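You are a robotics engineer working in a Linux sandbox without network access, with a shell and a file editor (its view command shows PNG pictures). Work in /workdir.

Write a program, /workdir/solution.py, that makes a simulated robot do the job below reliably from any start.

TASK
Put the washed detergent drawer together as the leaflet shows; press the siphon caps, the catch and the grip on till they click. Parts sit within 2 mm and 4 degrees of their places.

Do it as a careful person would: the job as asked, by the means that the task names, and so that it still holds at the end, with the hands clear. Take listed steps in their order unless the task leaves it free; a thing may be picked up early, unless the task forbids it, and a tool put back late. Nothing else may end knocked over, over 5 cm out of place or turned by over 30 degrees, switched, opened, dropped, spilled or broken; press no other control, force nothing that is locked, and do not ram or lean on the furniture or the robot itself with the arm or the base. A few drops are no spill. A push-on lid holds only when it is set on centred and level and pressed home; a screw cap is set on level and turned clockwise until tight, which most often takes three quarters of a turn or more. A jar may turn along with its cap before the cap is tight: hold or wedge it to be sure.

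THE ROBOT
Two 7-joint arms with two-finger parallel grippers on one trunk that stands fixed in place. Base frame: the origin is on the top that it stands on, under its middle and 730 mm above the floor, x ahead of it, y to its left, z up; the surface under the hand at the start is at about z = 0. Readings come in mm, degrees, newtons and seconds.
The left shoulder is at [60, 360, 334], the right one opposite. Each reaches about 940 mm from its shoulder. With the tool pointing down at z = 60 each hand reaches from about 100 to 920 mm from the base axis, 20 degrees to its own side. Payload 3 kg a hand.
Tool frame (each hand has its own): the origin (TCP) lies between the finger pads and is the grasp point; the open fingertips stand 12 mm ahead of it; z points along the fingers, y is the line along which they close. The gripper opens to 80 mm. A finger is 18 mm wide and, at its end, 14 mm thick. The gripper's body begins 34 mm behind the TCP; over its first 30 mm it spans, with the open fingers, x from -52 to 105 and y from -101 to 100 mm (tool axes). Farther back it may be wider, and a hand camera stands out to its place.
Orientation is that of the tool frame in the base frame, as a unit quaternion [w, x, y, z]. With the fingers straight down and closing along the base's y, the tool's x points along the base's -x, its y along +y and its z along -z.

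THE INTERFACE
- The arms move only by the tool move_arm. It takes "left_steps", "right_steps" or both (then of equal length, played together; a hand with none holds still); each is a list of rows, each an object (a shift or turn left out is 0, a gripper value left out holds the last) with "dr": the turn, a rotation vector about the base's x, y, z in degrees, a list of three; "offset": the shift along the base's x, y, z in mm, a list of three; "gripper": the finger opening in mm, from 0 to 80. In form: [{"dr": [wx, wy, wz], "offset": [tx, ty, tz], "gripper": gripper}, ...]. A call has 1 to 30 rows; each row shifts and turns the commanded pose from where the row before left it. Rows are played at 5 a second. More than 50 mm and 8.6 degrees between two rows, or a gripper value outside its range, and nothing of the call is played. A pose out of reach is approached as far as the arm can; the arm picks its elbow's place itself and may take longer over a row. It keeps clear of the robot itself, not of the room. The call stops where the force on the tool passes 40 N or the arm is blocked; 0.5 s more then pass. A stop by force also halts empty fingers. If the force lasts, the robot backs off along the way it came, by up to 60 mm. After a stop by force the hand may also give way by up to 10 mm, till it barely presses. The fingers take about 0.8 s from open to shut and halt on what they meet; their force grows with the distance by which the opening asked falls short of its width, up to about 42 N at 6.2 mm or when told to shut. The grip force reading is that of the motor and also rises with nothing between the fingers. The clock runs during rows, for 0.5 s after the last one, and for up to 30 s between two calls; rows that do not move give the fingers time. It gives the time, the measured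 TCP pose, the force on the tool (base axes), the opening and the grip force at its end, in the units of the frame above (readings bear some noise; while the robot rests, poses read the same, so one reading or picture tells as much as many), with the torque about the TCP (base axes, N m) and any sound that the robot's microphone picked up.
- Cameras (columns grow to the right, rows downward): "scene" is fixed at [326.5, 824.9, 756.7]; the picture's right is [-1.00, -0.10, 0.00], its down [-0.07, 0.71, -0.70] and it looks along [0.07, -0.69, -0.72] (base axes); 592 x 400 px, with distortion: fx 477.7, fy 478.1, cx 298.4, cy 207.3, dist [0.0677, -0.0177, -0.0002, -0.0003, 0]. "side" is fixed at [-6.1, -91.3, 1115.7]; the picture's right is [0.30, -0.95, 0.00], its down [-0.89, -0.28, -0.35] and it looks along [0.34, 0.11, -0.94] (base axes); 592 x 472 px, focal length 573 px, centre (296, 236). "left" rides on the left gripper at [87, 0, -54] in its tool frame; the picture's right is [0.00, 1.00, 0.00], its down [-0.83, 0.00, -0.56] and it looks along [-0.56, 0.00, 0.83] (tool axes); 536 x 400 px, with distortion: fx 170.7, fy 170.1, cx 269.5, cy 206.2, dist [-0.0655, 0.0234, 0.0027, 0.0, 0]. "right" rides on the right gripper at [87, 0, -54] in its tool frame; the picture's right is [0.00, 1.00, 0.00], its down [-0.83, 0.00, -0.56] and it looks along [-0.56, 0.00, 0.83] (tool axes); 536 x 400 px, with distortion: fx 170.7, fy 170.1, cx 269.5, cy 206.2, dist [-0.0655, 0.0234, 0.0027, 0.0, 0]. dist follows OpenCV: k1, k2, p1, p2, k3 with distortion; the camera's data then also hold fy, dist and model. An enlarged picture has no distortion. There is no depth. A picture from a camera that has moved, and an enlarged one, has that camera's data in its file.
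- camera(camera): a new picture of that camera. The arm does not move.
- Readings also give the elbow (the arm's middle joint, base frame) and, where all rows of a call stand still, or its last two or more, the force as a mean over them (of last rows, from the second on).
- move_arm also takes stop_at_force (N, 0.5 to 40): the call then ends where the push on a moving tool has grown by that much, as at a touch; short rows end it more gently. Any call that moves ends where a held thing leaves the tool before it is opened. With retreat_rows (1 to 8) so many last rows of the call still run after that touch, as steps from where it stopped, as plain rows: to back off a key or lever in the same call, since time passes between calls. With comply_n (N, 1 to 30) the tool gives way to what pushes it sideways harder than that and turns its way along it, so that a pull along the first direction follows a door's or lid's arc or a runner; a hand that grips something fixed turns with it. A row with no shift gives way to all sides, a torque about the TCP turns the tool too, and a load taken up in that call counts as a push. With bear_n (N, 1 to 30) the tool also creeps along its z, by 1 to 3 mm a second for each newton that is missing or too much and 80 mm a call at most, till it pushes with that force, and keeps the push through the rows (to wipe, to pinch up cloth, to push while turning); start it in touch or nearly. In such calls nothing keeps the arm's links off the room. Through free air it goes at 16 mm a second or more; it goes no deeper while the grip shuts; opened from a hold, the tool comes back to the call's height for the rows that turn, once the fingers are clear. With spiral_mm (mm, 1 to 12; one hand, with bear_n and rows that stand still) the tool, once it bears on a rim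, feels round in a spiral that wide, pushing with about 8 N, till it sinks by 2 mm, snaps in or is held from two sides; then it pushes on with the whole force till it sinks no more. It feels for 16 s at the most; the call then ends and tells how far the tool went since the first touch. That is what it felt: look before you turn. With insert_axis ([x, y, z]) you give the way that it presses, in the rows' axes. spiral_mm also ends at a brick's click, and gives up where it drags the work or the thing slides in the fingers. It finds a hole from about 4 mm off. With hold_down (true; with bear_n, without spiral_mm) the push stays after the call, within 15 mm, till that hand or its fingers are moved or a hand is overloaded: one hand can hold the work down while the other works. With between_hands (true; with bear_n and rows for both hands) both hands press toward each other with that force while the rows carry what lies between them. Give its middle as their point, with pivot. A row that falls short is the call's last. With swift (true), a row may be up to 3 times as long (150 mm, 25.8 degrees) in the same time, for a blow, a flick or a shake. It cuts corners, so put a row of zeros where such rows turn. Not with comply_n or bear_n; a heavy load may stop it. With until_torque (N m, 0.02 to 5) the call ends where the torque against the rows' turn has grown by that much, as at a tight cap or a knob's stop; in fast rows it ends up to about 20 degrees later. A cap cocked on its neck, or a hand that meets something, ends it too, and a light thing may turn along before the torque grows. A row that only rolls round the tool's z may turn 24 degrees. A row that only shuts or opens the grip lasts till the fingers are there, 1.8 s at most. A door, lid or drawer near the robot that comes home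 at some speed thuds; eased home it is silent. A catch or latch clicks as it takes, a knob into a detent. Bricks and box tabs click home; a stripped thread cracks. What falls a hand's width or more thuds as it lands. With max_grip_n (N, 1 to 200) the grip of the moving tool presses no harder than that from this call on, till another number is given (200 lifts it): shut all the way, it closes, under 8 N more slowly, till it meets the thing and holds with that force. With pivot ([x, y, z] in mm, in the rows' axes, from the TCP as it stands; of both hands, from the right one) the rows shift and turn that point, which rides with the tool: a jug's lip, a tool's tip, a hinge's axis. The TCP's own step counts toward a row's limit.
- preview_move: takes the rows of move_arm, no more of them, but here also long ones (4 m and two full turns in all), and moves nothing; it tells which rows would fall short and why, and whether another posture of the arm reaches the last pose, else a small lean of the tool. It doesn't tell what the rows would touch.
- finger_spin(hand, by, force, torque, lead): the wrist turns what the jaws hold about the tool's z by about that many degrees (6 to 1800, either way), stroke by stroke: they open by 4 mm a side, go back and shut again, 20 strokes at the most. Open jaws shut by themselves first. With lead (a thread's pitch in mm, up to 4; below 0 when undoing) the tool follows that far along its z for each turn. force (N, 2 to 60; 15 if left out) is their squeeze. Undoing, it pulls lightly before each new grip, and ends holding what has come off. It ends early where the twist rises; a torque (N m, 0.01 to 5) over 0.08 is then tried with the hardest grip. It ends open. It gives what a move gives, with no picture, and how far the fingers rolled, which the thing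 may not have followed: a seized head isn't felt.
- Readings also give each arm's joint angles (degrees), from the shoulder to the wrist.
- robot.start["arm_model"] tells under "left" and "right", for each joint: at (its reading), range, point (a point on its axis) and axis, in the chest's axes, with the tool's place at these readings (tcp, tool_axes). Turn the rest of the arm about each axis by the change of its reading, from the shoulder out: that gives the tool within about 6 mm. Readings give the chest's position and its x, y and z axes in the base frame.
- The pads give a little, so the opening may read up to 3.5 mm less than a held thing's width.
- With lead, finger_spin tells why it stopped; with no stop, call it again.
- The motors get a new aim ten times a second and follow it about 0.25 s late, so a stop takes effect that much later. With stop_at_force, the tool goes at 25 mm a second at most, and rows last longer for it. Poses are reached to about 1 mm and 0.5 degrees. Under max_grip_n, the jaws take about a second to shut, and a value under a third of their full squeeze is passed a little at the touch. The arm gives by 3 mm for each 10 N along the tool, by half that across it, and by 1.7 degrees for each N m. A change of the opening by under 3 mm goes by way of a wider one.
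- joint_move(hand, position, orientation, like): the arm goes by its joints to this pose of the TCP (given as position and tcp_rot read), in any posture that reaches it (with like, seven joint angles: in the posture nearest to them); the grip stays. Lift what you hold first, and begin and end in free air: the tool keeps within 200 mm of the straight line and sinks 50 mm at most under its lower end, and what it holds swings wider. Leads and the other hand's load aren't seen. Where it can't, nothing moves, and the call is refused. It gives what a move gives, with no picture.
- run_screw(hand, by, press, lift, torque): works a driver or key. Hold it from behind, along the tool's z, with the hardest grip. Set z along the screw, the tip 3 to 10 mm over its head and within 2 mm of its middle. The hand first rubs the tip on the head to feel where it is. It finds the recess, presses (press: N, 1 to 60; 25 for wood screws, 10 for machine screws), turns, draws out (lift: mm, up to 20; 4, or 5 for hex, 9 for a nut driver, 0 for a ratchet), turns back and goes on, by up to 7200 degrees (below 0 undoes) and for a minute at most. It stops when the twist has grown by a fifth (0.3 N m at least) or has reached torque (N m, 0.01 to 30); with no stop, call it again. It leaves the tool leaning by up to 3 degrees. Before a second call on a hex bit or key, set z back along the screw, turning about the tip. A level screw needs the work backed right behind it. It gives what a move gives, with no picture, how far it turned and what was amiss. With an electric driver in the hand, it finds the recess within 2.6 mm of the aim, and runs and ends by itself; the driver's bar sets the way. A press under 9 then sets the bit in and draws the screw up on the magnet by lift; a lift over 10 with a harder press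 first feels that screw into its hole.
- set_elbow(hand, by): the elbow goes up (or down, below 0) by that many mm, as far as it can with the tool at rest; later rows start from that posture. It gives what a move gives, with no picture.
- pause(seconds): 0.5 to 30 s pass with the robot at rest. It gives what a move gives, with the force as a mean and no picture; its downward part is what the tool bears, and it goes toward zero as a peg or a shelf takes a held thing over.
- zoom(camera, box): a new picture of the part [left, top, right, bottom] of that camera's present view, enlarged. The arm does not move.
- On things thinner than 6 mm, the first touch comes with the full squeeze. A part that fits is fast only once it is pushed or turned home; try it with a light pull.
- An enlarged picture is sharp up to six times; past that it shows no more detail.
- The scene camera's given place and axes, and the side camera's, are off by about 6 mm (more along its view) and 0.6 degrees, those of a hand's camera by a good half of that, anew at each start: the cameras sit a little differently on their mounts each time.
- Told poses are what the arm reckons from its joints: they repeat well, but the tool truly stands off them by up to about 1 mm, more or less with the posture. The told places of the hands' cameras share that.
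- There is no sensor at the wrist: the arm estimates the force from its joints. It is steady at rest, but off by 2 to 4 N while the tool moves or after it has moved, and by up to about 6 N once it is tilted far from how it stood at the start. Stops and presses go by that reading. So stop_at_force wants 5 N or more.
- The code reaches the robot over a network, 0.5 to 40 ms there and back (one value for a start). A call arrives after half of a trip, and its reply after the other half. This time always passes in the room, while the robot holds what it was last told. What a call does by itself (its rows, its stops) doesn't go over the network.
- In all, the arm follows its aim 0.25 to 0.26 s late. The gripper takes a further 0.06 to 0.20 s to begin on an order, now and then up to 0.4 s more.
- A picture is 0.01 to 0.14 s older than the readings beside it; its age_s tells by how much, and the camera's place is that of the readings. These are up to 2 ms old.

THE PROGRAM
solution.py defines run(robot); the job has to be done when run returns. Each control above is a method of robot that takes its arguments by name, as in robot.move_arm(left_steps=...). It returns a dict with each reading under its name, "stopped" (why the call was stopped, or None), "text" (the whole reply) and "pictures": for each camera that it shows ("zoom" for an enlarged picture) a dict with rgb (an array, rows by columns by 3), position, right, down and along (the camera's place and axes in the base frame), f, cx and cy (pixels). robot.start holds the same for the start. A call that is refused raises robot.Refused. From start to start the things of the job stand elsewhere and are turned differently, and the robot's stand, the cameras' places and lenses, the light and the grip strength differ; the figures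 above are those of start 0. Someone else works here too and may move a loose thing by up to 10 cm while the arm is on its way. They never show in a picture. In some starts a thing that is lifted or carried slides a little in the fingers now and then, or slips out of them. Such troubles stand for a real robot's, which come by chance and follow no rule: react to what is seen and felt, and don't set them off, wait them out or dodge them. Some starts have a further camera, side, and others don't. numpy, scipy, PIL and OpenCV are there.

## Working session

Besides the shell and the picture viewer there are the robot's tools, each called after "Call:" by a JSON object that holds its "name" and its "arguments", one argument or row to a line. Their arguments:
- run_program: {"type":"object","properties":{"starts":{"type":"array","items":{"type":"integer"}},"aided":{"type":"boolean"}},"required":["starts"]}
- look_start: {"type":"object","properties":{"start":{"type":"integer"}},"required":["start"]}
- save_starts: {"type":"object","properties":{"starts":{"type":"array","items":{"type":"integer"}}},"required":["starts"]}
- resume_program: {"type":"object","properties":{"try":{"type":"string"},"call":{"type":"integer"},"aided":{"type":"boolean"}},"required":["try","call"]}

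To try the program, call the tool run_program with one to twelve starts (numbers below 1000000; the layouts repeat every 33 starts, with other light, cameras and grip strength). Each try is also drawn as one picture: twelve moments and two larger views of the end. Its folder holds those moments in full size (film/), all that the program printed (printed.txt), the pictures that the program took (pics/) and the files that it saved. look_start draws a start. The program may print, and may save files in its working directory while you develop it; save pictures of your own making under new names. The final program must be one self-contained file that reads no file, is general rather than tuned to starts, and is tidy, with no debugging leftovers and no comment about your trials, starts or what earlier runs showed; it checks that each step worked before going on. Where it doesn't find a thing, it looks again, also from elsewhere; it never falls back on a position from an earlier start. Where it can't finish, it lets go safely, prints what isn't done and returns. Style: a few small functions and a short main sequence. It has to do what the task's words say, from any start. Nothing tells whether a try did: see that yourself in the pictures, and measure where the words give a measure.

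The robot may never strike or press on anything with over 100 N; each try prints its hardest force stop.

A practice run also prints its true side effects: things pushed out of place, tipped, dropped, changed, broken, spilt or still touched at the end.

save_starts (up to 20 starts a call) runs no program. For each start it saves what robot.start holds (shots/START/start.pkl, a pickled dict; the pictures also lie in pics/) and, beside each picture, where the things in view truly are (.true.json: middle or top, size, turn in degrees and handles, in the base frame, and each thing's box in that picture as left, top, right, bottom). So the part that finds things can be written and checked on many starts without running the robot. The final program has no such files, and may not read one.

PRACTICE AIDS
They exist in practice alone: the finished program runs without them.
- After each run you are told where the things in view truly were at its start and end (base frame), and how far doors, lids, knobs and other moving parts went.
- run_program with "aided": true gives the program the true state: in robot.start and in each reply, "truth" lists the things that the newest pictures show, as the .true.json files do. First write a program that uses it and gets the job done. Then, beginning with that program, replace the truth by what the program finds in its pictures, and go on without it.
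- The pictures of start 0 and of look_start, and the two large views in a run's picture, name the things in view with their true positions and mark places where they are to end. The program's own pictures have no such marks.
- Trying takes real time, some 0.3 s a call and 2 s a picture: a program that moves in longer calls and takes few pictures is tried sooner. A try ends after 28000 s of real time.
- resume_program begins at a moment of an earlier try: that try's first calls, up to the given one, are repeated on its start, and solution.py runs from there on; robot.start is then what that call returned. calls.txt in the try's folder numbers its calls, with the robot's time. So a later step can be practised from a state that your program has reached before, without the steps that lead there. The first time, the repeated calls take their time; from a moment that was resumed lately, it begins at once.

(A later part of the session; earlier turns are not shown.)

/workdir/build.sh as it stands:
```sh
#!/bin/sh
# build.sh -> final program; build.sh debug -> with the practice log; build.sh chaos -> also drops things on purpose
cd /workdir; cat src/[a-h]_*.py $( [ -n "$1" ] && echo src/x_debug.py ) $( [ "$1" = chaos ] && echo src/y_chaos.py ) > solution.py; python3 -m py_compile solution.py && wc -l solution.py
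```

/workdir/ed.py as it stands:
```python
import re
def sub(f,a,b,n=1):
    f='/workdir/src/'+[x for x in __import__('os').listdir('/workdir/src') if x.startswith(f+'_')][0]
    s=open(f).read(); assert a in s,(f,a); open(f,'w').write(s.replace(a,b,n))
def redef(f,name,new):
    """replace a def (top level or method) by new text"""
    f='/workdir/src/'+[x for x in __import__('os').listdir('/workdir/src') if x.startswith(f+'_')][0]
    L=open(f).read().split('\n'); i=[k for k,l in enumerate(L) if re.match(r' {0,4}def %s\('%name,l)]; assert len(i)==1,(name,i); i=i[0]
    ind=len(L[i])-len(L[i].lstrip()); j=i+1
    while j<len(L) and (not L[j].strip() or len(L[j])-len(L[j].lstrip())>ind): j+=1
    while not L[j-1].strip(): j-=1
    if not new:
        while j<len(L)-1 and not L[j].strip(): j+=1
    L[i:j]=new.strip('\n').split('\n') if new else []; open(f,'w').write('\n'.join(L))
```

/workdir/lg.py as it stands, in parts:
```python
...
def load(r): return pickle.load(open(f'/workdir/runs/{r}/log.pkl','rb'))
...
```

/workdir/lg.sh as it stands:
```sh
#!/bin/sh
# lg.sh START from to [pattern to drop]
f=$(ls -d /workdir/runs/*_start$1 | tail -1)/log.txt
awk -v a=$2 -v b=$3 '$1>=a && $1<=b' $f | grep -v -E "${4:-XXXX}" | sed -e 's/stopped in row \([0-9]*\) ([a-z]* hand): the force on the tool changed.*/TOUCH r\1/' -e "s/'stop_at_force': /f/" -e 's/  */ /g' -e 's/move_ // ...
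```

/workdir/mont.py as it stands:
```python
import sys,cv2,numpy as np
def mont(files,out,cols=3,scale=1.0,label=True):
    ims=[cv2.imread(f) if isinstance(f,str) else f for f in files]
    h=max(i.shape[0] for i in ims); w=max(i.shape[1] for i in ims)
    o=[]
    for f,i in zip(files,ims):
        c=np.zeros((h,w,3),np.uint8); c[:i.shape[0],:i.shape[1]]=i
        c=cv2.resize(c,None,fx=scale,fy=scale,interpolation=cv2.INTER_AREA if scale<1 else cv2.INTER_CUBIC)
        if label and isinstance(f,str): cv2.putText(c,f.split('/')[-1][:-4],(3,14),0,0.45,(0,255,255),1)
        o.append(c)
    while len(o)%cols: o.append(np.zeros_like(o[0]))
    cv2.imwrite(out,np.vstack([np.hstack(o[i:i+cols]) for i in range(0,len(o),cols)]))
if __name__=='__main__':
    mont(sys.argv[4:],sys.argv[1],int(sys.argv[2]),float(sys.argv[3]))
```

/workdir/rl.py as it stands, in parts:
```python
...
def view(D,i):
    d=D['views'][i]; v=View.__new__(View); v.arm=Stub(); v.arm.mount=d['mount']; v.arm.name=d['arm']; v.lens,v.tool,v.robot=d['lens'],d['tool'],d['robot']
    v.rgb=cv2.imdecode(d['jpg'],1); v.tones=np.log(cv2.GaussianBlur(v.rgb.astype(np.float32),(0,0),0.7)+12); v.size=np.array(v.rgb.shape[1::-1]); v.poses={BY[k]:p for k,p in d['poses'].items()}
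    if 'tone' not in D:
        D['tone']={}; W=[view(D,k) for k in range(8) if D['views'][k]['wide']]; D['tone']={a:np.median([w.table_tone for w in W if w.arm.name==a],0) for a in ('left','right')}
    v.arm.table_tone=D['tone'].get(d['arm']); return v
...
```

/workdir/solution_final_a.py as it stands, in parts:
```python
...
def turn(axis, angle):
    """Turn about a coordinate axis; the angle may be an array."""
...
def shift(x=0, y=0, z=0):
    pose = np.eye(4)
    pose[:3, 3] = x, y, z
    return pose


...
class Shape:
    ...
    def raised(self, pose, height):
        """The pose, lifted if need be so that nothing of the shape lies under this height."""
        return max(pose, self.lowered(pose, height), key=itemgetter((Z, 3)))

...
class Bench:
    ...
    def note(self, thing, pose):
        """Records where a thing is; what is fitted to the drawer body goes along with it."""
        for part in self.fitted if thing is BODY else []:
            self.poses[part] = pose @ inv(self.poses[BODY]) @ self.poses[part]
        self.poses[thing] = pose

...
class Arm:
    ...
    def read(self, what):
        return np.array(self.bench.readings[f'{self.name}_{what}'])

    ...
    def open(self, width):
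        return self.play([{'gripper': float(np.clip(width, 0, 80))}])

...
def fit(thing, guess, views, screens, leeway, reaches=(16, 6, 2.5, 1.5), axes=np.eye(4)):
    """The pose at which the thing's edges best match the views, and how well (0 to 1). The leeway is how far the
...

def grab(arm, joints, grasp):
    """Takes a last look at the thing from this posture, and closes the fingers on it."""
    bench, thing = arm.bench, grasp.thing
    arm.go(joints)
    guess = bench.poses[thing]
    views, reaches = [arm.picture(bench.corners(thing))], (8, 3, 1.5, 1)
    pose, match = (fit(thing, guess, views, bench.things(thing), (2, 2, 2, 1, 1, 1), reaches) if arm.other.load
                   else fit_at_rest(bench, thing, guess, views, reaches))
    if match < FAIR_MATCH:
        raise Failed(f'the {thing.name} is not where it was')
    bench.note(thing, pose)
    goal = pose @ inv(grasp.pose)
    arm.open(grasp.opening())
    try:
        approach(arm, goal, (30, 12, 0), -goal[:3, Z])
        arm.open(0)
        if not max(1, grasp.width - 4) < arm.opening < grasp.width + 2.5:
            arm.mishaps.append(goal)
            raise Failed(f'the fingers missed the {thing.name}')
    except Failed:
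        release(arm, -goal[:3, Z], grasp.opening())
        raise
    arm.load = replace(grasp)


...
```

```bash
cd /workdir; ./lg.sh 800486 403 510 'joint|camera|zoom|approach|release|drawer body|next_move|go |feel_around' 150 | sed 's/head pan.*\]//' | awk '!/ fit /||/match 0\.[5-9]/' | cut -c1-125 | head -64; sed -n 1060,1175p solution.py
```

```text
 403 812 press_home l 3 [ 0. 0. -4.1] {f8} -> [387.2, 79.6, 98.2] F [2.5, -0.3, 2.0] w 36.3  TOUCH r3
 404 813 press_home l 16 [ 0. 0. -16.] {f35} -> [388.1, 79.2, 98.2] F [2.2, -2.0, 4.1] w 36.3  TOUCH r15
 406 823 press_home l 3 [ 0. 0. -4.2] {f8} -> [387.1, 80.0, 98.3] F [2.0, -0.4, 1.6] w 36.3  TOUCH r3
 407 824 press_home l 16 [ 0. 0. -16.] {f35} -> [387.5, 79.6, 98.1] F [2.2, -2.0, 4.8] w 36.3  TOUCH r14
 409 834 press_home l 2 [ 0. 0. -3.9] {f8} -> [387.4, 79.8, 98.1] F [1.1, -0.6, 4.6] w 36.3  TOUCH r2
 410 835 press_home l 16 [ 0. 0. -16.] {f35} -> [389.2, 78.9, 98.2] F [1.0, -0.5, 5.3] w 36.5  stops so far: 1, the hardes
 411 838 is_fast l 5 [ 0. 0. 10.] {f12} -> [388.8, 78.8, 107.5] F [1.4, -1.4, -1.3] w 36.5  stops so far: 1, the hardest a
 413 840 is_fast l 5 [ 0. 0. 10.] {f12} -> [388.7, 78.8, 117.0] F [1.8, -1.7, 0.1] w 36.5  stops so far: 1, the hardest at
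 415 842 insert l 5 [ 0. 0. 21.8] -> [388.8, 78.7, 139.4] F [2.6, -0.5, 0.6] w 36.5  stops so far: 1, the hardest at 40 N
 415 844 > insert left
 416 845 > aim left
 424 854 < aim left cpu 2 
 427 857 > press_home left
 428 857 press_home l 9 [ 0. 0. -17.3] {f8} -> [387.4, 76.9, 98.1] F [1.7, -0.6, 2.1] w 36.5  stops so far: 1, the hardest
 429 860 press_home l 16 [ 0. 0. -16.] {f35} -> [388.6, 76.5, 98.2] F [2.5, 0.4, 4.4] w 36.5  stops so far: 1, the hardest
 431 870 press_home l 3 [ 0. 0. -4.8] {f8} -> [387.7, 76.9, 98.2] F [1.5, -0.9, 3.6] w 36.5  stops so far: 1, the hardest 
 432 871 press_home l 16 [ 0. 0. -16.] {f35} -> [389.8, 75.5, 98.1] F [1.5, -1.0, 4.4] w 36.5  stops so far: 2, the hardes
 434 881 press_home l 3 [ 0. 0. -4.7] {f8} -> [389.7, 75.1, 98.1] F [2.3, 0.4, 4.9] w 36.5  stops so far: 2, the hardest a
 435 882 press_home l 16 [ 0. 0. -16.] {f35} -> [391.9, 74.2, 98.0] F [2.5, -0.3, 7.3] w 36.5  stops so far: 3, the hardes
 437 892 press_home l 3 [ 0. 0. -4.7] {f8} -> [391.8, 73.7, 98.1] F [0.4, 1.3, 6.7] w 36.5  stops so far: 3, the hardest a
 438 893 press_home l 16 [ 0. 0. -16.] {f35} -> [393.4, 73.1, 95.4] F [1.6, -0.1, 1.6] w 36.5  stops so far: 4, the hardes
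 439 896 is_fast l 5 [ 0. 0. 10.] {f12} -> [393.9, 73.2, 107.5] F [1.4, -2.5, -1.6] w 36.3  stops so far: 4, the hardest a
 441 898 is_fast l 5 [ 0. 0. 10.] {f12} -> [393.7, 72.2, 117.2] F [1.2, -0.7, -0.3] w 36.3  stops so far: 4, the hardest a
 443 900 insert l 5 [ 0. 0. 20.8] -> [394.1, 72.6, 137.7] F [1.9, 0.6, 0.6] w 36.3  stops so far: 4, the hardest at 41 N
 443 901 > insert left
 444 903 > aim left
 456 915 < aim left cpu 5 
 459 921 > press_home left
 460 921 press_home l 9 [ 0. 0. -16.5] {f8} -> [386.7, 76.8, 101.0] F [1.4, -0.8, 1.1] w 36.3  stops so far: 4, the hardes
 462 929 press_home l 3 [ 0. 0. -6.] {f8} -> [387.2, 77.0, 93.8] F [3.3, 0.2, 1.3] w 36.3  stops so far: 4, the hardest at
 463 930 press_home l 16 [ 0. 0. -16.] {f35} -> [389.3, 76.4, 92.1] F [-0.1, -0.5, -0.5] w 36.5  stops so far: 4, the hard
 465 940 press_home l 2 [ 0. 0. -3.6] {f8} -> [390.6, 75.3, 91.3] F [-1.6, 0.2, 14.2] w 36.3  stops so far: 4, the hardest
 466 941 press_home l 16 [ 0. 0. -16.] {f35} -> [392.6, 74.5, 90.4] F [2.9, -1.6, 7.0] w 36.5  stops so far: 5, the hardes
 468 950 press_home l 2 [ 0. 0. -2.2] {f8} -> [392.2, 74.5, 89.9] F [-0.7, 1.2, 12.4] w 36.5  stops so far: 5, the hardest
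 469 951 press_home l 16 [ 0. 0. -16.] {f35} -> [393.1, 73.2, 89.4] F [2.7, 0.4, 4.5] w 36.5  stops so far: 6, the hardest
 470 954 is_fast l 5 [ 0. 0. 10.] {f12} -> [393.4, 73.7, 99.0] F [1.6, -1.2, 0.8] w 36.5  stops so far: 6, the hardest at 
 472 956 is_fast l 5 [ 0. 0. 10.] {f12} -> [393.0, 73.9, 108.9] F [0.5, -1.2, 0.7] w 36.5  stops so far: 6, the hardest at
 474 958 insert l 5 [ 0. 0. 24.] -> [393.0, 73.5, 132.9] F [1.6, -1.5, -0.8] w 36.5  stops so far: 6, the hardest at 42 N
 474 959 > set_down left
 477 964 set_down l 19 [ -0.3 0.9 -36.9] {f6} -> [413.6, -194.3, 22.4] F [1.3, -1.8, 0.7] w 36.5  stops so far: 6, the har
 479 972 < set_down left cpu 0 
 479 972 > inspect pull grip
 481 973 < inspect pull grip cpu 3 True
 481 973 > pick right
 487 985 grab r 1 [0 0 0] -> [439.9, -194.1, 75.8] F [0.2, -0.1, -0.3] w 52.7  stops so far: 6, the hardest at 42 N
 491 990 grab r 1 [0 0 0] -> [441.5, -193.7, 16.0] F [-0.1, 0.5, 0.5] w 36.5  stops so far: 6, the hardest at 42 N
 492 992 pick r 4 [ 0. 0. 33.] -> [440.9, -193.7, 48.0] F [0.4, -0.2, -1.3] w 36.5  stops so far: 6, the hardest at 42 N
 492 993 < pick right cpu 0 
 492 993 > insert right
 494 996 > aim right
 496 996 < aim right cpu 1 
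 499 1000 > press_home right
 500 1000 press_home r 9 [ 0. 0. -16.7] {f8} -> [388.5, 52.9, 99.0] F [0.2, -0.4, 0.5] w 36.5  stops so far: 6, the hardes
 502 1008 press_home r 4 [ 0. 0. -6.6] {f8} -> [388.0, 54.0, 92.0] F [0.3, -0.6, 0.5] w 36.5  stops so far: 6, the hardest
 502 1009 left over [-0.2 1.9 0.6 -0.1 -0.1 -0.3]
 502 1009 < press_home right cpu 0 
 504 1013 < insert right cpu 1 
 504 1013 < assemble pull grip cpu 109 
    points = carry(guess, thing.shape.marks[:, 0])
    on_rack, in_body = (share_over(bench, support, points) * (thing in STEPS) for support in (RACK, BODY))
    laid, slip, level = thing.shape.laid(guess, RACK_FLOOR * round(on_rack)), max(3, reaches[0] / 2), (guess, 0)
    if in_body < 0.3:
        level = fit(thing, laid, views, bench.screens(thing, laid), (slip, slip, slip / 5, 0.4, 0.4, 6), reaches)
    if thing not in STEPS or level[1] > SURE_MATCH and on_rack in (0, 1) and tilt_of(laid) < 1:
        return level
    if on_rack or in_body or gap(placed(laid[None], thing.shape.blocks), bench.things(thing)) < 5:
        start = thing.shape.raised(guess, RACK_FLOOR * on_rack)
        propped = fit(thing, start, views, bench.things(thing), (slip, slip, 3, 5, 5, 6), reaches)
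        return propped if propped[1] > 1.1 * level[1] else level
    return level


def fit_by_hue(bench, thing, guess, views, reaches):
    """Like fit_at_rest, but the match falls if the hue is wrong or a part would stick inside something else."""
    pose, match = fit_at_rest(bench, thing, guess, views, reaches)
    if thing in STEPS:
        points = carry(pose, thing.shape.fringe)
        inside = sunk(points, bench.things(thing, RACK, *bench.loose_parts())) & (points[:, Z] > 8)
        match *= max(0, 1 - 5 * inside.mean())
    return pose, match * hue_match(thing, pose, views, bench.screens(thing, pose))


def variants(thing, pose):
    """The poses that a rough look may have taken for this one."""
    undersides = thing.shape.undersides[:None if thing in STEPS else 1]
    poses = [pose @ flip for flip in thing.shape.lookalikes]
    return [p for p in poses if (undersides @ p[Z, :3]).min() < -0.8] or [pose]


def best_variant(bench, thing, pose, views, reaches):
    results = [fit_by_hue(bench, thing, variant, views, reaches) for variant in variants(thing, pose)]
    return max(results, key=lambda result: result[1] * credit(result[0]))


def credit(pose):
    return 1 if tilt_of(pose) < 20 else 0.85


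def search(bench, thing, fallen):
    """Rough poses of the thing in the wide views, likeliest first."""
    rests, whole, found = {}, [thing] + bench.fitted * (thing is BODY), []
    for pose in [np.eye(4), turn(X, 90), turn(Y, 90), turn(X, 150)][:None if fallen else 1]:
        rest = thing.shape.laid(pose)
        rests.setdefault(round(carry(rest, thing.shape.corners)[:, Z].max() / 8), rest)
    vote = cache(partial(colour_vote, bench.views, bench.things(RACK, *whole), bench.area))
    for propped in {False, fallen}:
        options = []
        for rest in rests.values():
            colours = frozenset(part.colour_at(rest) for part in whole)
            options += candidates(thing, vote(colours, 64 if propped else 14), bench.area, rest, propped)
        options.sort(key=COST, reverse=True)
        reaches = (16 if propped else max(16, thing.shape.size.max() / 5), 16)
        for merit, guess in options[:2 if propped else 5]:
            if merit >= 0.4 * abs(options[0][0]):
                pose, match = best_variant(bench, thing, guess, bench.views, reaches)
                found.append((-merit * match, pose))
    return [pose for _, pose in sorted(found, key=COST)]


def look_at(points, arms, used=(), wide=False):
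    """A view of the corners of a box, from another side than the used views."""
    options = [(cost, joints, arm) for arm in arms for cost, joints in islice(arm.viewpoints(points, used), 0, 20, 5)]
    for _, joints, arm in sorted(options, key=COST):
        with suppress(NoWay):
            arm.go(joints)
            return arm.picture(None if wide else points)
    raise NoWay('no camera gets a view')


def inspect(bench, thing, guess):
    """Looks closely where the thing is supposed to be, till it is clear how it lies. Tells whether it is there."""
    views, pose, reaches = [], guess, (max(16, thing.shape.size.max() / 6), 16, 6, 2.5, 1.5)
    while len(views) < 4:
        views.append(look_at(carry(pose, thing.shape.bounds), bench.free_arms(), views))
        pose = best_variant(bench, thing, pose, views[-1:], reaches)[0]
        options = [fit_at_rest(bench, thing, p, views[-1:], reaches[1:])[0] for p in variants(thing, pose)]
        matches = np.array([[fit_by_hue(bench, thing, p, [view], reaches[2:])[1] for view in views] for p in options])
        edges = np.array([[len(thing.shape.edges(view.eye_in(p))[0]) for view in views] for p in options])
        totals = (matches * np.sqrt(edges / edges.mean(0))).sum(1) * [credit(p) for p in options]
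        pose, best, rivals = options[totals.argmax()], matches[totals.argmax()], np.sort(totals)[:-1]
        if best[-1] > GOOD_MATCH and totals.max() - rivals.max(initial=GOOD_MATCH) > 0.12:
            break
        if best.max() < GOOD_MATCH:
            pose = guess
            if len(views) >= 2:
                return False
    if len(thing.alike) > 2:        # a round part is taken as rolled so that its x is level
        pose = pose @ turn(Z, np.degrees(np.arctan2(-pose[Z, X], pose[Z, Y])))
    on_rack = thing in STEPS and share_over(bench, RACK, carry(pose, thing.shape.corners)) == 1
    bench.note(thing, thing.shape.raised(pose, RACK_FLOOR * on_rack))
    bench.rough.discard(thing)
    return True


def calibrate(arm):
    """Finds how the camera truly sits on the hand, from views of the drawer body from three sides.
    Tells whether the views agree."""
    bench, views = arm.bench, []
    while len(views) < 3:
        views.append(look_at(bench.corners(BODY), [arm], views))
    fits = [fit(BODY, bench.poses[BODY], [view], bench.things(BODY), (8, 8, 5, 0.6, 0.6, 4)) for view in views]
    if min(match for _, match in fits) < GOOD_MATCH:
        return False
    seen = [carry(inv(view.camera) @ pose, BODY.shape.bounds) for view, (pose, _) in zip(views, fits)]

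    def unpack(x):
        return arm.told_mount @ nudged(np.eye(4), x[:6]), shift(*x[6:8]) @ turn(Z, x[8])

    def misfit(x):
        mount, body = unpack(x)
        errors = [carry(view.tool @ mount, corners) - carry(body, BODY.shape.bounds)
                  for view, corners in zip(views, seen)]
        return np.append(errors, x[:6] / (4, 4, 7, 0.5, 0.5, 0.5))
```

```bash
cd /workdir; cat rl.py | head -50; cat src/x_debug.py | head -70
```

```text
"""run logs: python3 rl.py RUN cols scale f12 v7 ... (f = fit overlay, v = plain view, w = view with all believed poses); RUN:f12 for other runs"""
from ds import *
class Stub: pass
_C={}
def runlog(r):
    if r not in _C: _C[r]=pickle.load(open(glob.glob(f'/workdir/runs/*{r}/log.pkl' if 'start' in r else f'/workdir/runs/*_start{r}/log.pkl') and sorted(glob.glob(f'/workdir/runs/*{r}/log.pkl' if 'start' in r else f'/workdir/runs/*_start{r}/log.pkl'))[-1],'rb'))
    return _C[r]
def view(D,i):
    d=D['views'][i]; v=View.__new__(View); v.arm=Stub(); v.arm.mount=d['mount']; v.arm.name=d['arm']; v.lens,v.tool,v.robot=d['lens'],d['tool'],d['robot']
    v.rgb=cv2.imdecode(d['jpg'],1); v.tones=np.log(cv2.GaussianBlur(v.rgb.astype(np.float32),(0,0),0.7)+12); v.size=np.array(v.rgb.shape[1::-1]); v.poses={BY[k]:p for k,p in d['poses'].items()}
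    if 'tone' not in D:
        D['tone']={}; W=[view(D,k) for k in range(8) if D['views'][k]['wide']]; D['tone']={a:np.median([w.table_tone for w in W if w.arm.name==a],0) for a in ('left','right')}
    v.arm.table_tone=D['tone'].get(d['arm']); return v
def bench_at(D,k):
    m=D['marks'][k] if isinstance(k,int) else [m for m in D['marks'] if k in m['label']][-1]; r=R(); r.start=D['start']; b=Bench(r); b.readings.update(m['readings'])
    b.poses={BY[n]:p for n,p in m['poses'].items()}; b.fitted=[BY[n] for n in m['fitted']]; b.area=m['area']; b.views=[view(D,i) for i in m['views']]
    for a,(mt,ld,h) in zip(b.arms,m['arms']): a.mount,a.load,a.bias=mt,ld and Grasp(BY[ld[0]],*ld[1:]),h
    view(D,0)
    for a in b.arms: a.table_tone=D['tone'][a.name]
    for v in b.views: v.arm=b.arms[v.arm.name=='right']
    return b
def rundir(r): return sorted(glob.glob(f'/workdir/runs/*{r}' if 'start' in r else f'/workdir/runs/*_start{r}'))[-1]
def truth_at(r,n):
    import re
    T={}
    for l in open(rundir(r)+'/log.txt'):
        m=re.match(r' *(\d+) +\d+ +truth (.*) \((.*)\) (\S+) (\S+)',l)
        if m and int(m[1])<=n: T[m[2]]=(np.array(eval(m[3])),float(m[4]),float(m[5]))
    return T
if __name__=='__main__':
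    ims=[]
    for a in sys.argv[4:]:
        r,a=a.split(':') if ':' in a else (sys.argv[1],a); D=runlog(r); i=int(a[1:])
        if a[0]=='f': f=D['fits'][i]; ims.append(draw(view(D,f['view']),[(BY[f['thing']],f['pose'])],1,f['screens'],f"{r} {a} {f['match']:.2f}"))
        else: v=view(D,i); ims.append(draw(v,v.poses.items() if a[0]=='w' else [],1,None,f'{r} {a}'))
    mont(ims,'pics/m.png',int(sys.argv[2]),float(sys.argv[3]))


# ================================================================ practice only
import pickle, sys, time, traceback, re
np.set_printoptions(suppress=True, precision=1, linewidth=200)
_D = dict(views=[], fits=[], marks=[]); _LOG = open('log.txt', 'w'); _B = []
def _log(*a):
    print('%4d %5.0f' % (_D.get('n', 0), _B[0].readings['t'] if _B else 0), *a, file=_LOG, flush=True)
def _p(pose): return f"{pose[:3,3]} yaw {np.degrees(np.arctan2(pose[1,0],pose[0,0])):.1f} tilt {np.degrees(np.arccos(min(1,abs(pose[2,2])))):.1f}"
class _Robot:
    def __init__(s, r): s.r = r; s.start = r.start; s.Refused = r.Refused; s.seen = {}
    def __getattr__(s, name):
        def f(**k):
            _D['n'] = _D.get('n', 0) + 1; who = sys._getframe(1)
            while who.f_code.co_name in ('call', 'play', 'slide', 'open', 'swing'): who = who.f_back
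            try: r = getattr(s.r, name)(**k)
            except s.Refused as e: _log('REFUSED', name, e); raise
            for t in r.get('truth') or []:
                key = t['name'], tuple(t['centre']), t['yaw'], t['tilt']
                if key not in s.seen: s.seen[key] = 1; _log('   truth', *key)
            if name == 'joint_move' and abs(np.subtract(k['like'], r[k['hand'] + '_joint angles'])).max() > 12: _log('   DEVIATES', np.array(k['like']), r[k['hand'] + '_joint angles'])
            if name == 'move_arm' and ('out of reach' in r['text'] or 'blocked' in r['text']): _log('   JOINTS', r['left_joint angles'], r['right_joint angles'])
            if name in ('move_arm', 'joint_move', 'pause'):
                h = k.get('hand') or ('left' if 'left_steps' in k else 'right'); rows = k.get(h + '_steps', [])
                extra = [l for l in r['text'].splitlines() if l.strip() and not re.match(r'(t:|left_|right_|chest|truth|left joints|right joints)', l)]
                _log('  ', who.f_code.co_name, h[0], name[:5], len(rows) or '', np.sum([x.get('offset', [0, 0, 0]) for x in rows], 0) if rows else '',
                     {a: b for a, b in k.items() if a not in ('hand', 'position', 'orientation', 'like', h + '_steps')} or '', '->', r[h + '_position'], 'F', r[h + '_ft_force'], 'w', r[h + '_grip_width'], ' '.join(extra)[:260])
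            return r
        return f
_view = View.__init__
def _init(s, arm, picture):
    _view(s, arm, picture); s.index = len(_D['views']); _B[:] = [arm.bench]
    _D['views'].append(dict(jpg=cv2.imencode('.jpg', s.rgb, [1, 96, cv2.IMWRITE_JPEG_SAMPLING_FACTOR, cv2.IMWRITE_JPEG_SAMPLING_FACTOR_444])[1], lens=s.lens, tool=s.tool, robot=s.robot, arm=arm.name, mount=arm.mount, n=_D['n'], wide='dist' in picture,
                            poses={t.name: p for t, p in arm.bench.poses.items()}))
View.__init__ = _init
_fit = fit
def fit(thing, guess, views, screens, *a, **k):
    pose, match = _fit(thing, guess, views, screens, *a, **k)
    if len(views) == 1:
        _log('   fit', len(_D['fits']), 'view', views[0].index, thing.name, 'match %.2f' % match, 'moved', step_between(guess, pose), _p(pose))
        _D['fits'].append(dict(view=views[0].index, thing=thing.name, guess=guess, pose=pose, match=match, screens=screens, a=a, k=k))
    return pose, match
def _traced(name):
    f = globals()[name]
    def g(*a, **k):
        label = ' '.join([name] + [x.name for x in a if isinstance(x, (Thing, Arm))]); _log('>', label); t = time.process_time()
        if _B:
            b = _B[0]; _D['marks'].append(dict(label=label, n=_D['n'], poses={t.name: p for t, p in b.poses.items()}, fitted=[t.name for t in b.fitted], area=b.area, views=[v.index for v in b.views],
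                readings={k: v for k, v in b.readings.items() if k.startswith(('left', 'right'))}, arms=[(x.mount, x.load and (x.held.name, x.load.pose, x.load.width, x.load.unsteadiness, x.load.slack, x.load.tries), x.bias) for x in b.arms]))
        try: out = f(*a, **k)
        except Failed as e:
            _log('< FAILED', label, ':', e)
            if not hasattr(e, 'told'):
                e.told = 1; _D[str(e)] = _D.get(str(e), 0) + 1
                if _D[str(e)] < 4: print(_D['n'], e)
            raise
        if name == 'press_home': _log('   left over', step_between(a[1], a[0].tool))
        _log('<', label, 'cpu %.0f' % (time.process_time() - t), _p(out[0]) if name == 'search' and out else out if isinstance(out, (bool, float, np.bool_)) else ''); return out
    globals()[name] = g
for _n in 'survey look_around search inspect calibrate next_move pick insert looks_seated assemble hand_over set_down drag_body press_home aim'.split():
    if _n in globals(): _traced(_n)
_run = run
def run(robot):
    t = time.time()
    try: _run(_Robot(robot))
    except Exception: print(traceback.format_exc()[-500:]); _log(traceback.format_exc())
    finally:
        _D['start'] = robot.start; pickle.dump(_D, open('log.pkl', 'wb')); print('real %.0f cpu %.0f' % (time.time() - t, time.process_time()))
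```

```bash
cd /workdir; ./lg.sh 800486 416 457 'joint|camera|zoom|approach|release|drawer body|next_move|go |feel_around|press_home|is_fast' 150 | grep fit | cut -c1-130; echo; ./lg.sh 25645 440 515 'joint|camera|zoom|approach|release|drawer body|next_move|feel_around' 150 | sed 's/head pan.*\]//' | awk '!/ fit /' | cut -c1-125 | head -50
```

```text
 417 845 fit 455 view 89 pull grip match 0.48 moved [-0.2 0.6 1.3 0.2 -0.1 -0.2] [388.2 54.5 115.3] yaw -174.6 tilt 0.1
 445 903 fit 460 view 95 pull grip match 0.45 moved [0. 0.1 3.5 1.4 0.2 0.6] [388.4 51.7 117.3] yaw -174.3 tilt 1.7

 441 854 grab l 1 [0 0 0] -> [129.2, -174.5, 76.1] F [0.0, -1.0, 0.1] w 53.1 
 445 859 grab l 1 [0 0 0] -> [127.6, -175.6, 15.1] F [-0.8, -1.4, 0.1] w 36.5 
 446 861 pick l 4 [ 0. 0. 33.] -> [127.8, -175.7, 47.8] F [0.8, -1.4, 0.2] w 0.0 stopped in row 4 (left hand): the held thing
 447 863 pick r pause {'seconds': 0.5} -> [322.1, -359.7, 659.3] F [0.4, -0.1, 0.9] w 79.7 
 448 864 pick l 1 [0 0 0] -> [127.9, -175.7, 47.7] F [0.7, -1.3, 0.4] w 80.0 
 448 865 < FAILED pick left : the pull grip slipped out of the fingers
 448 865 > inspect pull grip
 453 876 < inspect pull grip cpu 6 True
 453 876 > pick left
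 456 890 grab l 1 [0 0 0] -> [127.8, -173.5, 75.8] F [-2.4, -1.9, 0.2] w 53.1 
 460 896 grab l 1 [0 0 0] -> [126.3, -174.9, 14.8] F [-0.1, -2.0, -0.6] w 36.5 
 461 897 pick l 4 [ 0. 0. 33.] -> [126.2, -175.0, 46.8] F [1.1, 0.2, -3.4] w 36.5 
 461 898 < pick left cpu 0 
 461 898 > set_down left
 464 906 go r pause {'seconds': 0.5} -> [322.1, -359.8, 659.3] F [0.0, 0.2, 0.9] w 79.7 
 465 908 go l 1 [0 0 0] -> [243.7, -174.4, 48.3] F [0.0, -0.5, -0.2] w 80.0 
 465 909 < FAILED set_down left : the pull grip slipped out of the fingers
 465 909 > inspect pull grip
 470 919 < inspect pull grip cpu 6 False
 470 919 > look_around
 482 940 < look_around cpu 2 
 482 940 > search pull grip
 482 940 < search pull grip cpu 10 [ 246.2 -196.9 -0.7] yaw -127.0 tilt 0.0
 482 940 > inspect pull grip
 492 968 < inspect pull grip cpu 10 True
 492 968 > pick right
 498 989 grab r 1 [0 0 0] -> [304.5, -244.6, 68.1] F [0.4, 0.4, -0.8] w 52.8 
 502 995 grab r 1 [0 0 0] -> [281.4, -224.1, 15.5] F [-0.1, 0.6, -0.3] w 36.5 stops so far: 1, the hardest at 40 N
 503 996 pick r 4 [ 0. 0. 33.] -> [281.5, -224.3, 48.3] F [0.0, 0.3, 0.0] w 36.5 stops so far: 1, the hardest at 40 N
 503 998 < pick right cpu 0 
 503 998 > insert right
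 505 1002 > aim right
 507 1002 < aim right cpu 1 
 510 1006 > press_home right
 511 1006 press_home r 9 [ 0. 0. -17.] {f8} -> [219.5, 294.0, 91.7] F [-1.3, 0.9, 0.2] w 36.5 heard: snap stops so far: 1, th
 511 1008 left over [-0.3 0.2 1. -0. -0.4 0.2]
 511 1008 < press_home right cpu 0 
 513 1011 < insert right cpu 1 
 513 1011 < assemble pull grip cpu 79 
```

```bash
cd /workdir; ./lg.sh 25645 493 502 'joint|camera|zoom' 330 | sed 's/head pan.*\]//' ; grep -h "passed its limit" runs/025_start{465900,969781}/log.txt | cut -c1-200; python rl.py 800486 3 0.6 w84 f449 f450 f455 v90 v91
```

```text
 497 989 fit 378 view 90 pull grip match 0.60 moved [-0.3 2.1 -1.6 0. 0.1 -0.1] [ 244.1 -195.7 -1.6] yaw -127.4 tilt 0.1
 498 989 grab r 1 [0 0 0] -> [304.5, -244.6, 68.1] F [0.4, 0.4, -0.8] w 52.8 
 499 990 approach r 7 [-11.1 11.8 -28.3] {f12} -> [293.4, -232.2, 40.0] F [-1.1, 0.3, -0.2] w 52.8 
 500 992 approach r 4 [ -7.2 4.9 -15.8] {f12} -> [286.0, -227.3, 23.8] F [-1.6, -0.4, -0.9] w 52.8 
 501 994 approach r 3 [ -4.5 3.7 -10. ] {f12} -> [281.4, -224.1, 15.5] F [-0.3, 0.5, -0.3] w 52.8 stops so far: 1, the hardest at 40 N stopped in row 3 (right hand): the force on the tool passed its limit at 40 N (the readings are from after the stop); the commanded pose is now the measured one
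 502 995 grab r 1 [0 0 0] -> [281.4, -224.1, 15.5] F [-0.1, 0.6, -0.3] w 36.5 stops so far: 1, the hardest at 40 N
 178   367    press_home l move_ 16 [  0.   0. -16.] {'stop_at_force': 35} -> [409.8, 135.0, 31.9] F [0.0, -0.7, 3.1] w 17.2 heard: snap stops so far: 1, the hardest at 40 N stopped in row 12 (left ha
 303   712    approach r move_ 3 [ -2.5   5.2 -11. ] {'stop_at_force': 12} -> [245.7, -492.3, 15.7] F [2.2, -2.0, -1.0] w 42.0 stops so far: 1, the hardest at 40 N stopped in row 3 (right hand): the f
```

View /workdir/pics/m.png

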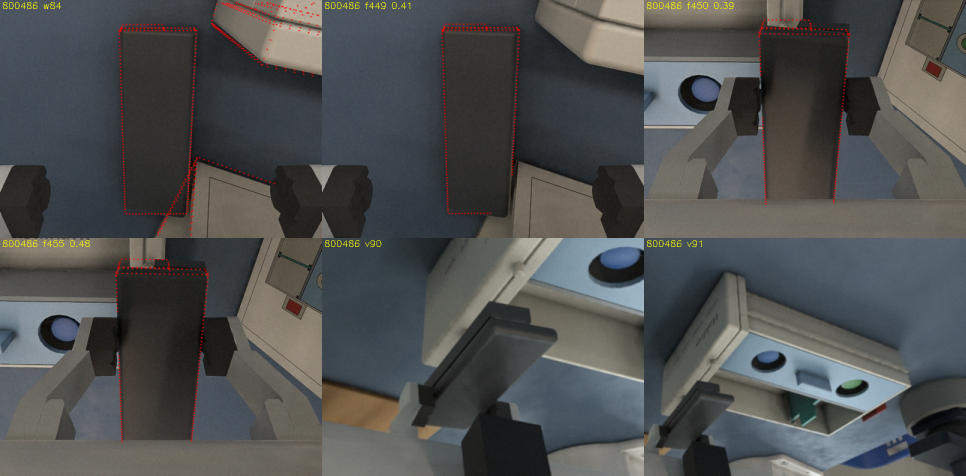

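```bash
cd /workdir; ./lg.sh 969781 298 303 'joint|camera|zoom' 130 | tail -5; head -12 ds.py; cat > t_flip.py <<'EOF'
from rl import *
import collections
out=collections.defaultdict(list)
for f in sorted(glob.glob('runs/02[1245]_*/log.pkl'))[int(sys.argv[1])::2]:
    D=pickle.load(open(f,'rb')); seen=set()
    for i,F in enumerate(D['fits']):
        if F['a'] and tuple(F['a'][0])==(3,2,5,0.7,3,0.7) and F['view'] not in seen and F['thing'] in sys.argv[2].split(','):
            seen.add(F['view']); th=BY[F['thing']]; v=view(D,F['view'])
            T=shift(*th.shape.middle)@turn(Z,180)@shift(*-th.shape.middle)
            p,m=fit(th,F['guess'],[v],F['screens'],*F['a'])
            p2,m2=fit(th,p@T,[v],F['screens'],*F['a'])
            out[F['thing']].append((round(m2-m,2),round(m,2),f.split('/')[1][1:3]+':'+f.split('/')[1][9:]))
for k,v in out.items(): print(k,len(v),' '.join(f'{a}/{b}'+(f'[{c}]' if a>-0.05 else '') for a,b,c in sorted(v,reverse=True)))
EOF
(timeout 500 python t_flip.py 0 "pull grip,release catch,front panel,long divider" > /tmp/f0.txt 2>&1 &  timeout 500 python t_flip.py 1 "pull grip,release catch,front panel,long divider" > /tmp/f1.txt 2>&1; wait); cat /tmp/f0.txt /tmp/f1.txt | cut -c1-520
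```

```text
 299 707 fit 508 view 68 release catch match 0.47 moved [ 0.5 1. -1.5 0. -0.1 0.4] [ 245.8 -492.5 -1.5] yaw 113.2 tilt 0.1
 300 707 grab r 1 [0 0 0] -> [256.7, -520.8, 68.2] F [3.6, -1.7, -0.9] w 42.0 
 301 708 approach r 7 [ -4.9 15.1 -26.9] {f12} -> [252.4, -505.4, 41.3] F [1.7, -1.4, -1.0] w 42.0 
 302 710 approach r 4 [ -4.2 8. -15.6] {f12} -> [248.4, -497.1, 26.3] F [1.4, -1.8, -0.5] w 42.0 
 303 712 approach r 3 [ -2.5 5.2 -11. ] {f12} -> [245.7, -492.3, 15.7] F [2.2, -2.0, -1.0] w 42.0 stops so far: 1, the hardest at 
"""offline access to the collected pictures through the program's own classes"""
import glob,pickle,time,sys,os
os.environ['OPENBLAS_NUM_THREADS']='1'
import numpy as np
np.set_printoptions(suppress=True,precision=2,linewidth=170)
for f in sorted(glob.glob('/workdir/%s/[a-h]_*.py'%os.environ.get('SRC','src'))): exec(compile(open(f).read(),f,'exec'))
from mont import mont
NAMES={'detergent drawer body':BODY,'leaflet':LEAFLET,'long divider':LONG,'short divider':SHORT,'liquid gate':GATE,'filling cover':COVER,'front panel':PANEL,'pull grip':GRIP,'release catch':CATCH}
ALL=[LEAFLET,BODY,RACK]+STEPS; BY={t.name:t for t in ALL}
def true_poses(truth):
    out={}; caps=[STEPS[3],STEPS[4]]
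    for t in truth:
front panel 9 -0.03/0.28[21:1024] -0.04/0.32[21:1007] -0.06/0.33 -0.06/0.29 -0.08/0.32 -0.11/0.32 -0.14/0.43 -0.15/0.42 -0.17/0.37
pull grip 32 0.07/0.39[21:1031] 0.06/0.44[25:800486] 0.06/0.39[21:1031] 0.04/0.4[21:1031] 0.01/0.69[21:1012] 0.01/0.65[24:500500] 0.01/0.48[21:1007] 0.01/0.37[24:777001] 0.0/0.62[25:25645] 0.0/0.49[25:800486] 0.0/0.37[25:465900] -0.01/0.58[21:1027] -0.01/0.56[21:1007] -0.01/0.4[25:800486] -0.01/0.4[24:314159] -0.01/0.39[22:1062] -0.01/0.39[21:1024] -0.01/0.38[25:800486] -0.01/0.38[24:1077] -0.02/0.39[22:1031] -0.02/0.38[22:1059] -0.05/0.43 -0.05/0.4 -0.05/0.39 -0.06/0.47 -0.07/0.42 -0.08/0.5 -0.09/0.46 -0.1/0.56 -0
release catch 24 -0.01/0.35[22:1015] -0.08/0.56 -0.08/0.47 -0.1/0.47 -0.11/0.56 -0.14/0.56 -0.14/0.51 -0.16/0.61 -0.16/0.61 -0.17/0.53 -0.19/0.41 -0.22/0.54 -0.25/0.57 -0.28/0.69 -0.31/0.68 -0.31/0.59 -0.32/0.58 -0.33/0.66 -0.33/0.53 -0.34/0.62 -0.35/0.66 -0.37/0.73 -0.37/0.68 -0.53/0.77
release catch 23 -0.04/0.33[21:1015] -0.09/0.53 -0.09/0.48 -0.1/0.5 -0.11/0.48 -0.13/0.5 -0.15/0.6 -0.16/0.58 -0.16/0.57 -0.16/0.53 -0.18/0.56 -0.22/0.49 -0.24/0.5 -0.25/0.54 -0.27/0.58 -0.28/0.61 -0.3/0.53 -0.31/0.61 -0.32/0.58 -0.35/0.69 -0.37/0.64 -0.37/0.61 -0.4/0.75
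front panel 10 0.0/0.35[21:1034] -0.03/0.2[21:1015] -0.04/0.29[21:1030] -0.05/0.28 -0.07/0.26 -0.08/0.37 -0.08/0.3 -0.09/0.33 -0.15/0.32 -0.17/0.34
pull grip 23 -0.0/0.4[22:1056] 0.0/0.38[22:1025] -0.01/0.38[21:1020] -0.01/0.29[24:77777] -0.02/0.42[22:1068] -0.03/0.4[24:40321] -0.04/0.44[25:277509] -0.05/0.4 -0.06/0.48 -0.06/0.46 -0.06/0.4 -0.06/0.37 -0.07/0.5 -0.07/0.47 -0.07/0.46 -0.07/0.45 -0.07/0.42 -0.08/0.5 -0.08/0.33 -0.09/0.46 -0.11/0.47 -0.12/0.5 -0.14/0.51
```

```bash
cd /workdir; ./lg.sh 285294 220 262 'joint|camera|zoom|release|next_move' 135 | sed 's/head pan.*\]//' | head -44; ./lg.sh 465900 208 250 'joint|camera|zoom| fit |approach|release' 130 | grep -E "grab|search" | head -6
```

```text
 221 447 > aim left
 222 447 fit 72 view 49 filling cover match 0.68 moved [ 0.3 1.1 0. 0.1 -0. -0.1] [280.2 10. 87.9] yaw -4.4 tilt 0.2
 223 447 fit 73 view 50 drawer body match 0.46 moved [-1. 1.5 0.1 -0.1 0.1 -0.6] [276.4 -25.5 0.1] yaw -4.8 tilt 0.1
 223 447 fit 74 view 49 filling cover match 0.68 moved [ 0.1 0.9 0. 0.1 -0. -0.1] [280.2 10. 87.9] yaw -4.4 tilt 0.2
 223 447 < aim left cpu 1 
 224 447 approach l 3 [ -0.9 0.3 -11.8] {f12} -> [278.9, 8.8, 94.6] F [0.8, -1.6, 1.2] w 7.4 
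 225 449 approach l 2 [-0.4 0.2 -9.5] {f12} -> [278.8, 8.5, 84.8] F [0.5, -1.5, 0.0] w 7.4 
 226 450 approach l 2 [-0.3 0.5 -6.7] {f12} -> [278.2, 9.2, 78.6] F [0.1, -0.3, 1.4] w 7.4 
 226 450 > press_home left
 227 450 press_home l 8 [ 0. 0. -15.5] {f8} -> [278.3, 8.7, 74.7] F [1.2, -1.3, 1.9] w 7.4 TOUCH r4
 228 452 feel_around l 29 [-0. 0. 0.] {'bear_n': 6, 'insert_axis': [0, 0, -1]} -> [278.6, 9.0, 72.6] F [-0.4, -2.5, 7.2] w 7.4 
 229 458 press_home l 5 [ 0. 0. -9.5] {f8} -> [278.2, 9.3, 72.6] F [0.0, -0.4, 3.5] w 7.4 TOUCH r3
 230 459 feel_around l 29 [-0. 0. 0.] {'bear_n': 6, 'insert_axis': [0, 0, -1]} -> [278.5, 9.7, 72.6] F [2.9, -1.6, 3.5] w 7.4 
 231 466 press_home l 5 [ 0. 0. -9.5] {f8} -> [278.4, 9.2, 72.6] F [1.2, -1.7, 0.9] w 7.4 TOUCH r3
 232 467 feel_around l 29 [ 0. -0. 0.] {'bear_n': 6, 'insert_axis': [0, 0, -1]} -> [278.8, 9.2, 72.4] F [1.6, -0.6, 3.0] w 7.4 
 233 473 press_home l 5 [ 0. 0. -9.3] {f8} -> [278.6, 9.2, 72.4] F [-1.2, -0.5, 1.7] w 7.4 TOUCH r2
 233 474 < FAILED press_home left : the filling cover did not go home
 234 474 is_fast l 5 [ 0. 0. 10.] {f12} -> [278.4, 9.4, 82.4] F [1.1, -1.2, -1.5] w 7.4 
 235 475 fit 75 view 51 drawer body match 0.41 moved [-0.8 2. -1.8 1.4 -0.3 -0. ] [275.6 -23.6 2.3] yaw -4.9 tilt 1.3
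 236 475 insert l 5 [ 0. 0. 23.7] -> [278.1, 9.9, 105.9] F [0.4, -2.4, -0.6] w 7.4 
 236 477 < FAILED insert left : the filling cover did not go home
 236 477 > insert left
 237 479 > aim left
 238 479 fit 76 view 52 filling cover match 0.65 moved [-0.1 0.1 -3.2 0.1 0.3 -0. ] [279.4 10.4 85.4] yaw -5.0 tilt 0.1
 242 484 fit 77 view 54 drawer body match 0.42 moved [-0.8 -1.8 -0.2 0.1 0. 0.1] [275.7 -27.3 -0.2] yaw -4.8 tilt 0.1
 245 489 fit 78 view 55 drawer body match 0.45 moved [-0.3 1.8 -0. -0.1 0.1 -0.5] [275.4 -25.5 -0. ] yaw -5.3 tilt 0.1
 245 489 < aim left cpu 2 
 246 489 approach l 2 [-0.4 0.3 -9.1] {f12} -> [278.5, 9.5, 97.3] F [0.1, -1.4, 0.3] w 7.4 
 247 491 approach l 2 [-0.1 -0.2 -9.2] {f12} -> [278.3, 9.6, 87.5] F [1.0, -0.7, 1.0] w 7.4 
 248 492 approach l 2 [ 0.1 -0.3 -6.4] {f12} -> [278.6, 9.3, 81.9] F [-0.3, -1.2, -0.8] w 7.4 
 248 493 > press_home left
 249 493 press_home l 8 [ 0. 0. -15.8] {f8} -> [278.9, 8.4, 75.5] F [0.6, 0.3, 1.0] w 7.4 TOUCH r6
 250 495 feel_around l 29 [0. 0. 0.] {'bear_n': 6, 'insert_axis': [0, 0, -1]} -> [278.9, 8.4, 72.0] F [1.2, -1.8, 3.9] w 7.4 
 251 501 press_home l 3 [ 0. 0. -5.9] {f8} -> [278.5, 9.1, 72.1] F [1.1, -2.4, 1.4] w 7.4 TOUCH r3
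 252 502 press_home l 16 [ 0. 0. -16.] {f14} -> [278.7, 9.0, 72.1] F [-0.7, -1.4, 1.4] w 7.4 TOUCH r6
 252 504 left over [ 0.3 -0.3 -0. 0.1 0.1 0.4]
 252 504 < press_home left cpu 0 
 254 507 > looks_seated filling cover
 257 510 fit 79 view 57 drawer body match 0.64 moved [ 0.2 -0.4 0.5 -0. -0. 0.5] [275.7 -25.9 0.5] yaw -4.8 tilt 0.0
 257 510 fit 80 view 56 filling cover match 0.52 moved [ 0.2 0. -0.1 0. -0.9 -0.2] [278.8 10. 51.5] yaw -4.9 tilt 0.9
 257 510 < looks_seated filling cover cpu 1 True
 257 510 < insert left cpu 4 
 257 510 < assemble filling cover cpu 13 
 260 516 > pick left
 211 433 grab r 1 [0 0 0] -> [417.2, -319.6, 78.2] F [-1.3, -1.1, -0.1] w 24.0 stops so far: 1, the hardest at 40 N
 215 438 grab r 1 [0 0 0] -> [417.0, -321.2, 17.5] F [-0.5, -2.4, 0.3] w 0.0 stops so far: 1, the hardest at 40 N
 239 486 > search filling cover
 239 486 < search filling cover cpu 10 [ 488.8 -339.2 0.7] yaw -116.4 tilt 0.0
 248 513 grab r 1 [0 0 0] -> [489.3, -339.2, 78.4] F [0.4, -0.4, 0.4] w 24.4 stops so far: 1, the hardest at 40 N
```

```bash
cd /workdir; grep -ln "def grab" src/*.py; python3 - <<'EOF'
from ed import *
import glob
L=[f for f in glob.glob('src/[a-h]_*.py') if 'def grab' in open(f).read()][0].split('/')[1][0]
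sub(L,"""    bench.note(thing, pose)
    goal = pose @ inv(grasp.pose)
""","""    bench.note(thing, thing.shape.raised(pose, 0))
    goal = bench.poses[thing] @ inv(grasp.pose)
""")
EOF
./build.sh debug; diff -r src src_final_a
```

```text
src/h_handling.py
1867 solution.py
diff -r src/h_handling.py src_final_a/h_handling.py
21,22c21,22
<     bench.note(thing, thing.shape.raised(pose, 0))
<     goal = bench.poses[thing] @ inv(grasp.pose)
---
>     bench.note(thing, pose)
>     goal = pose @ inv(grasp.pose)
```

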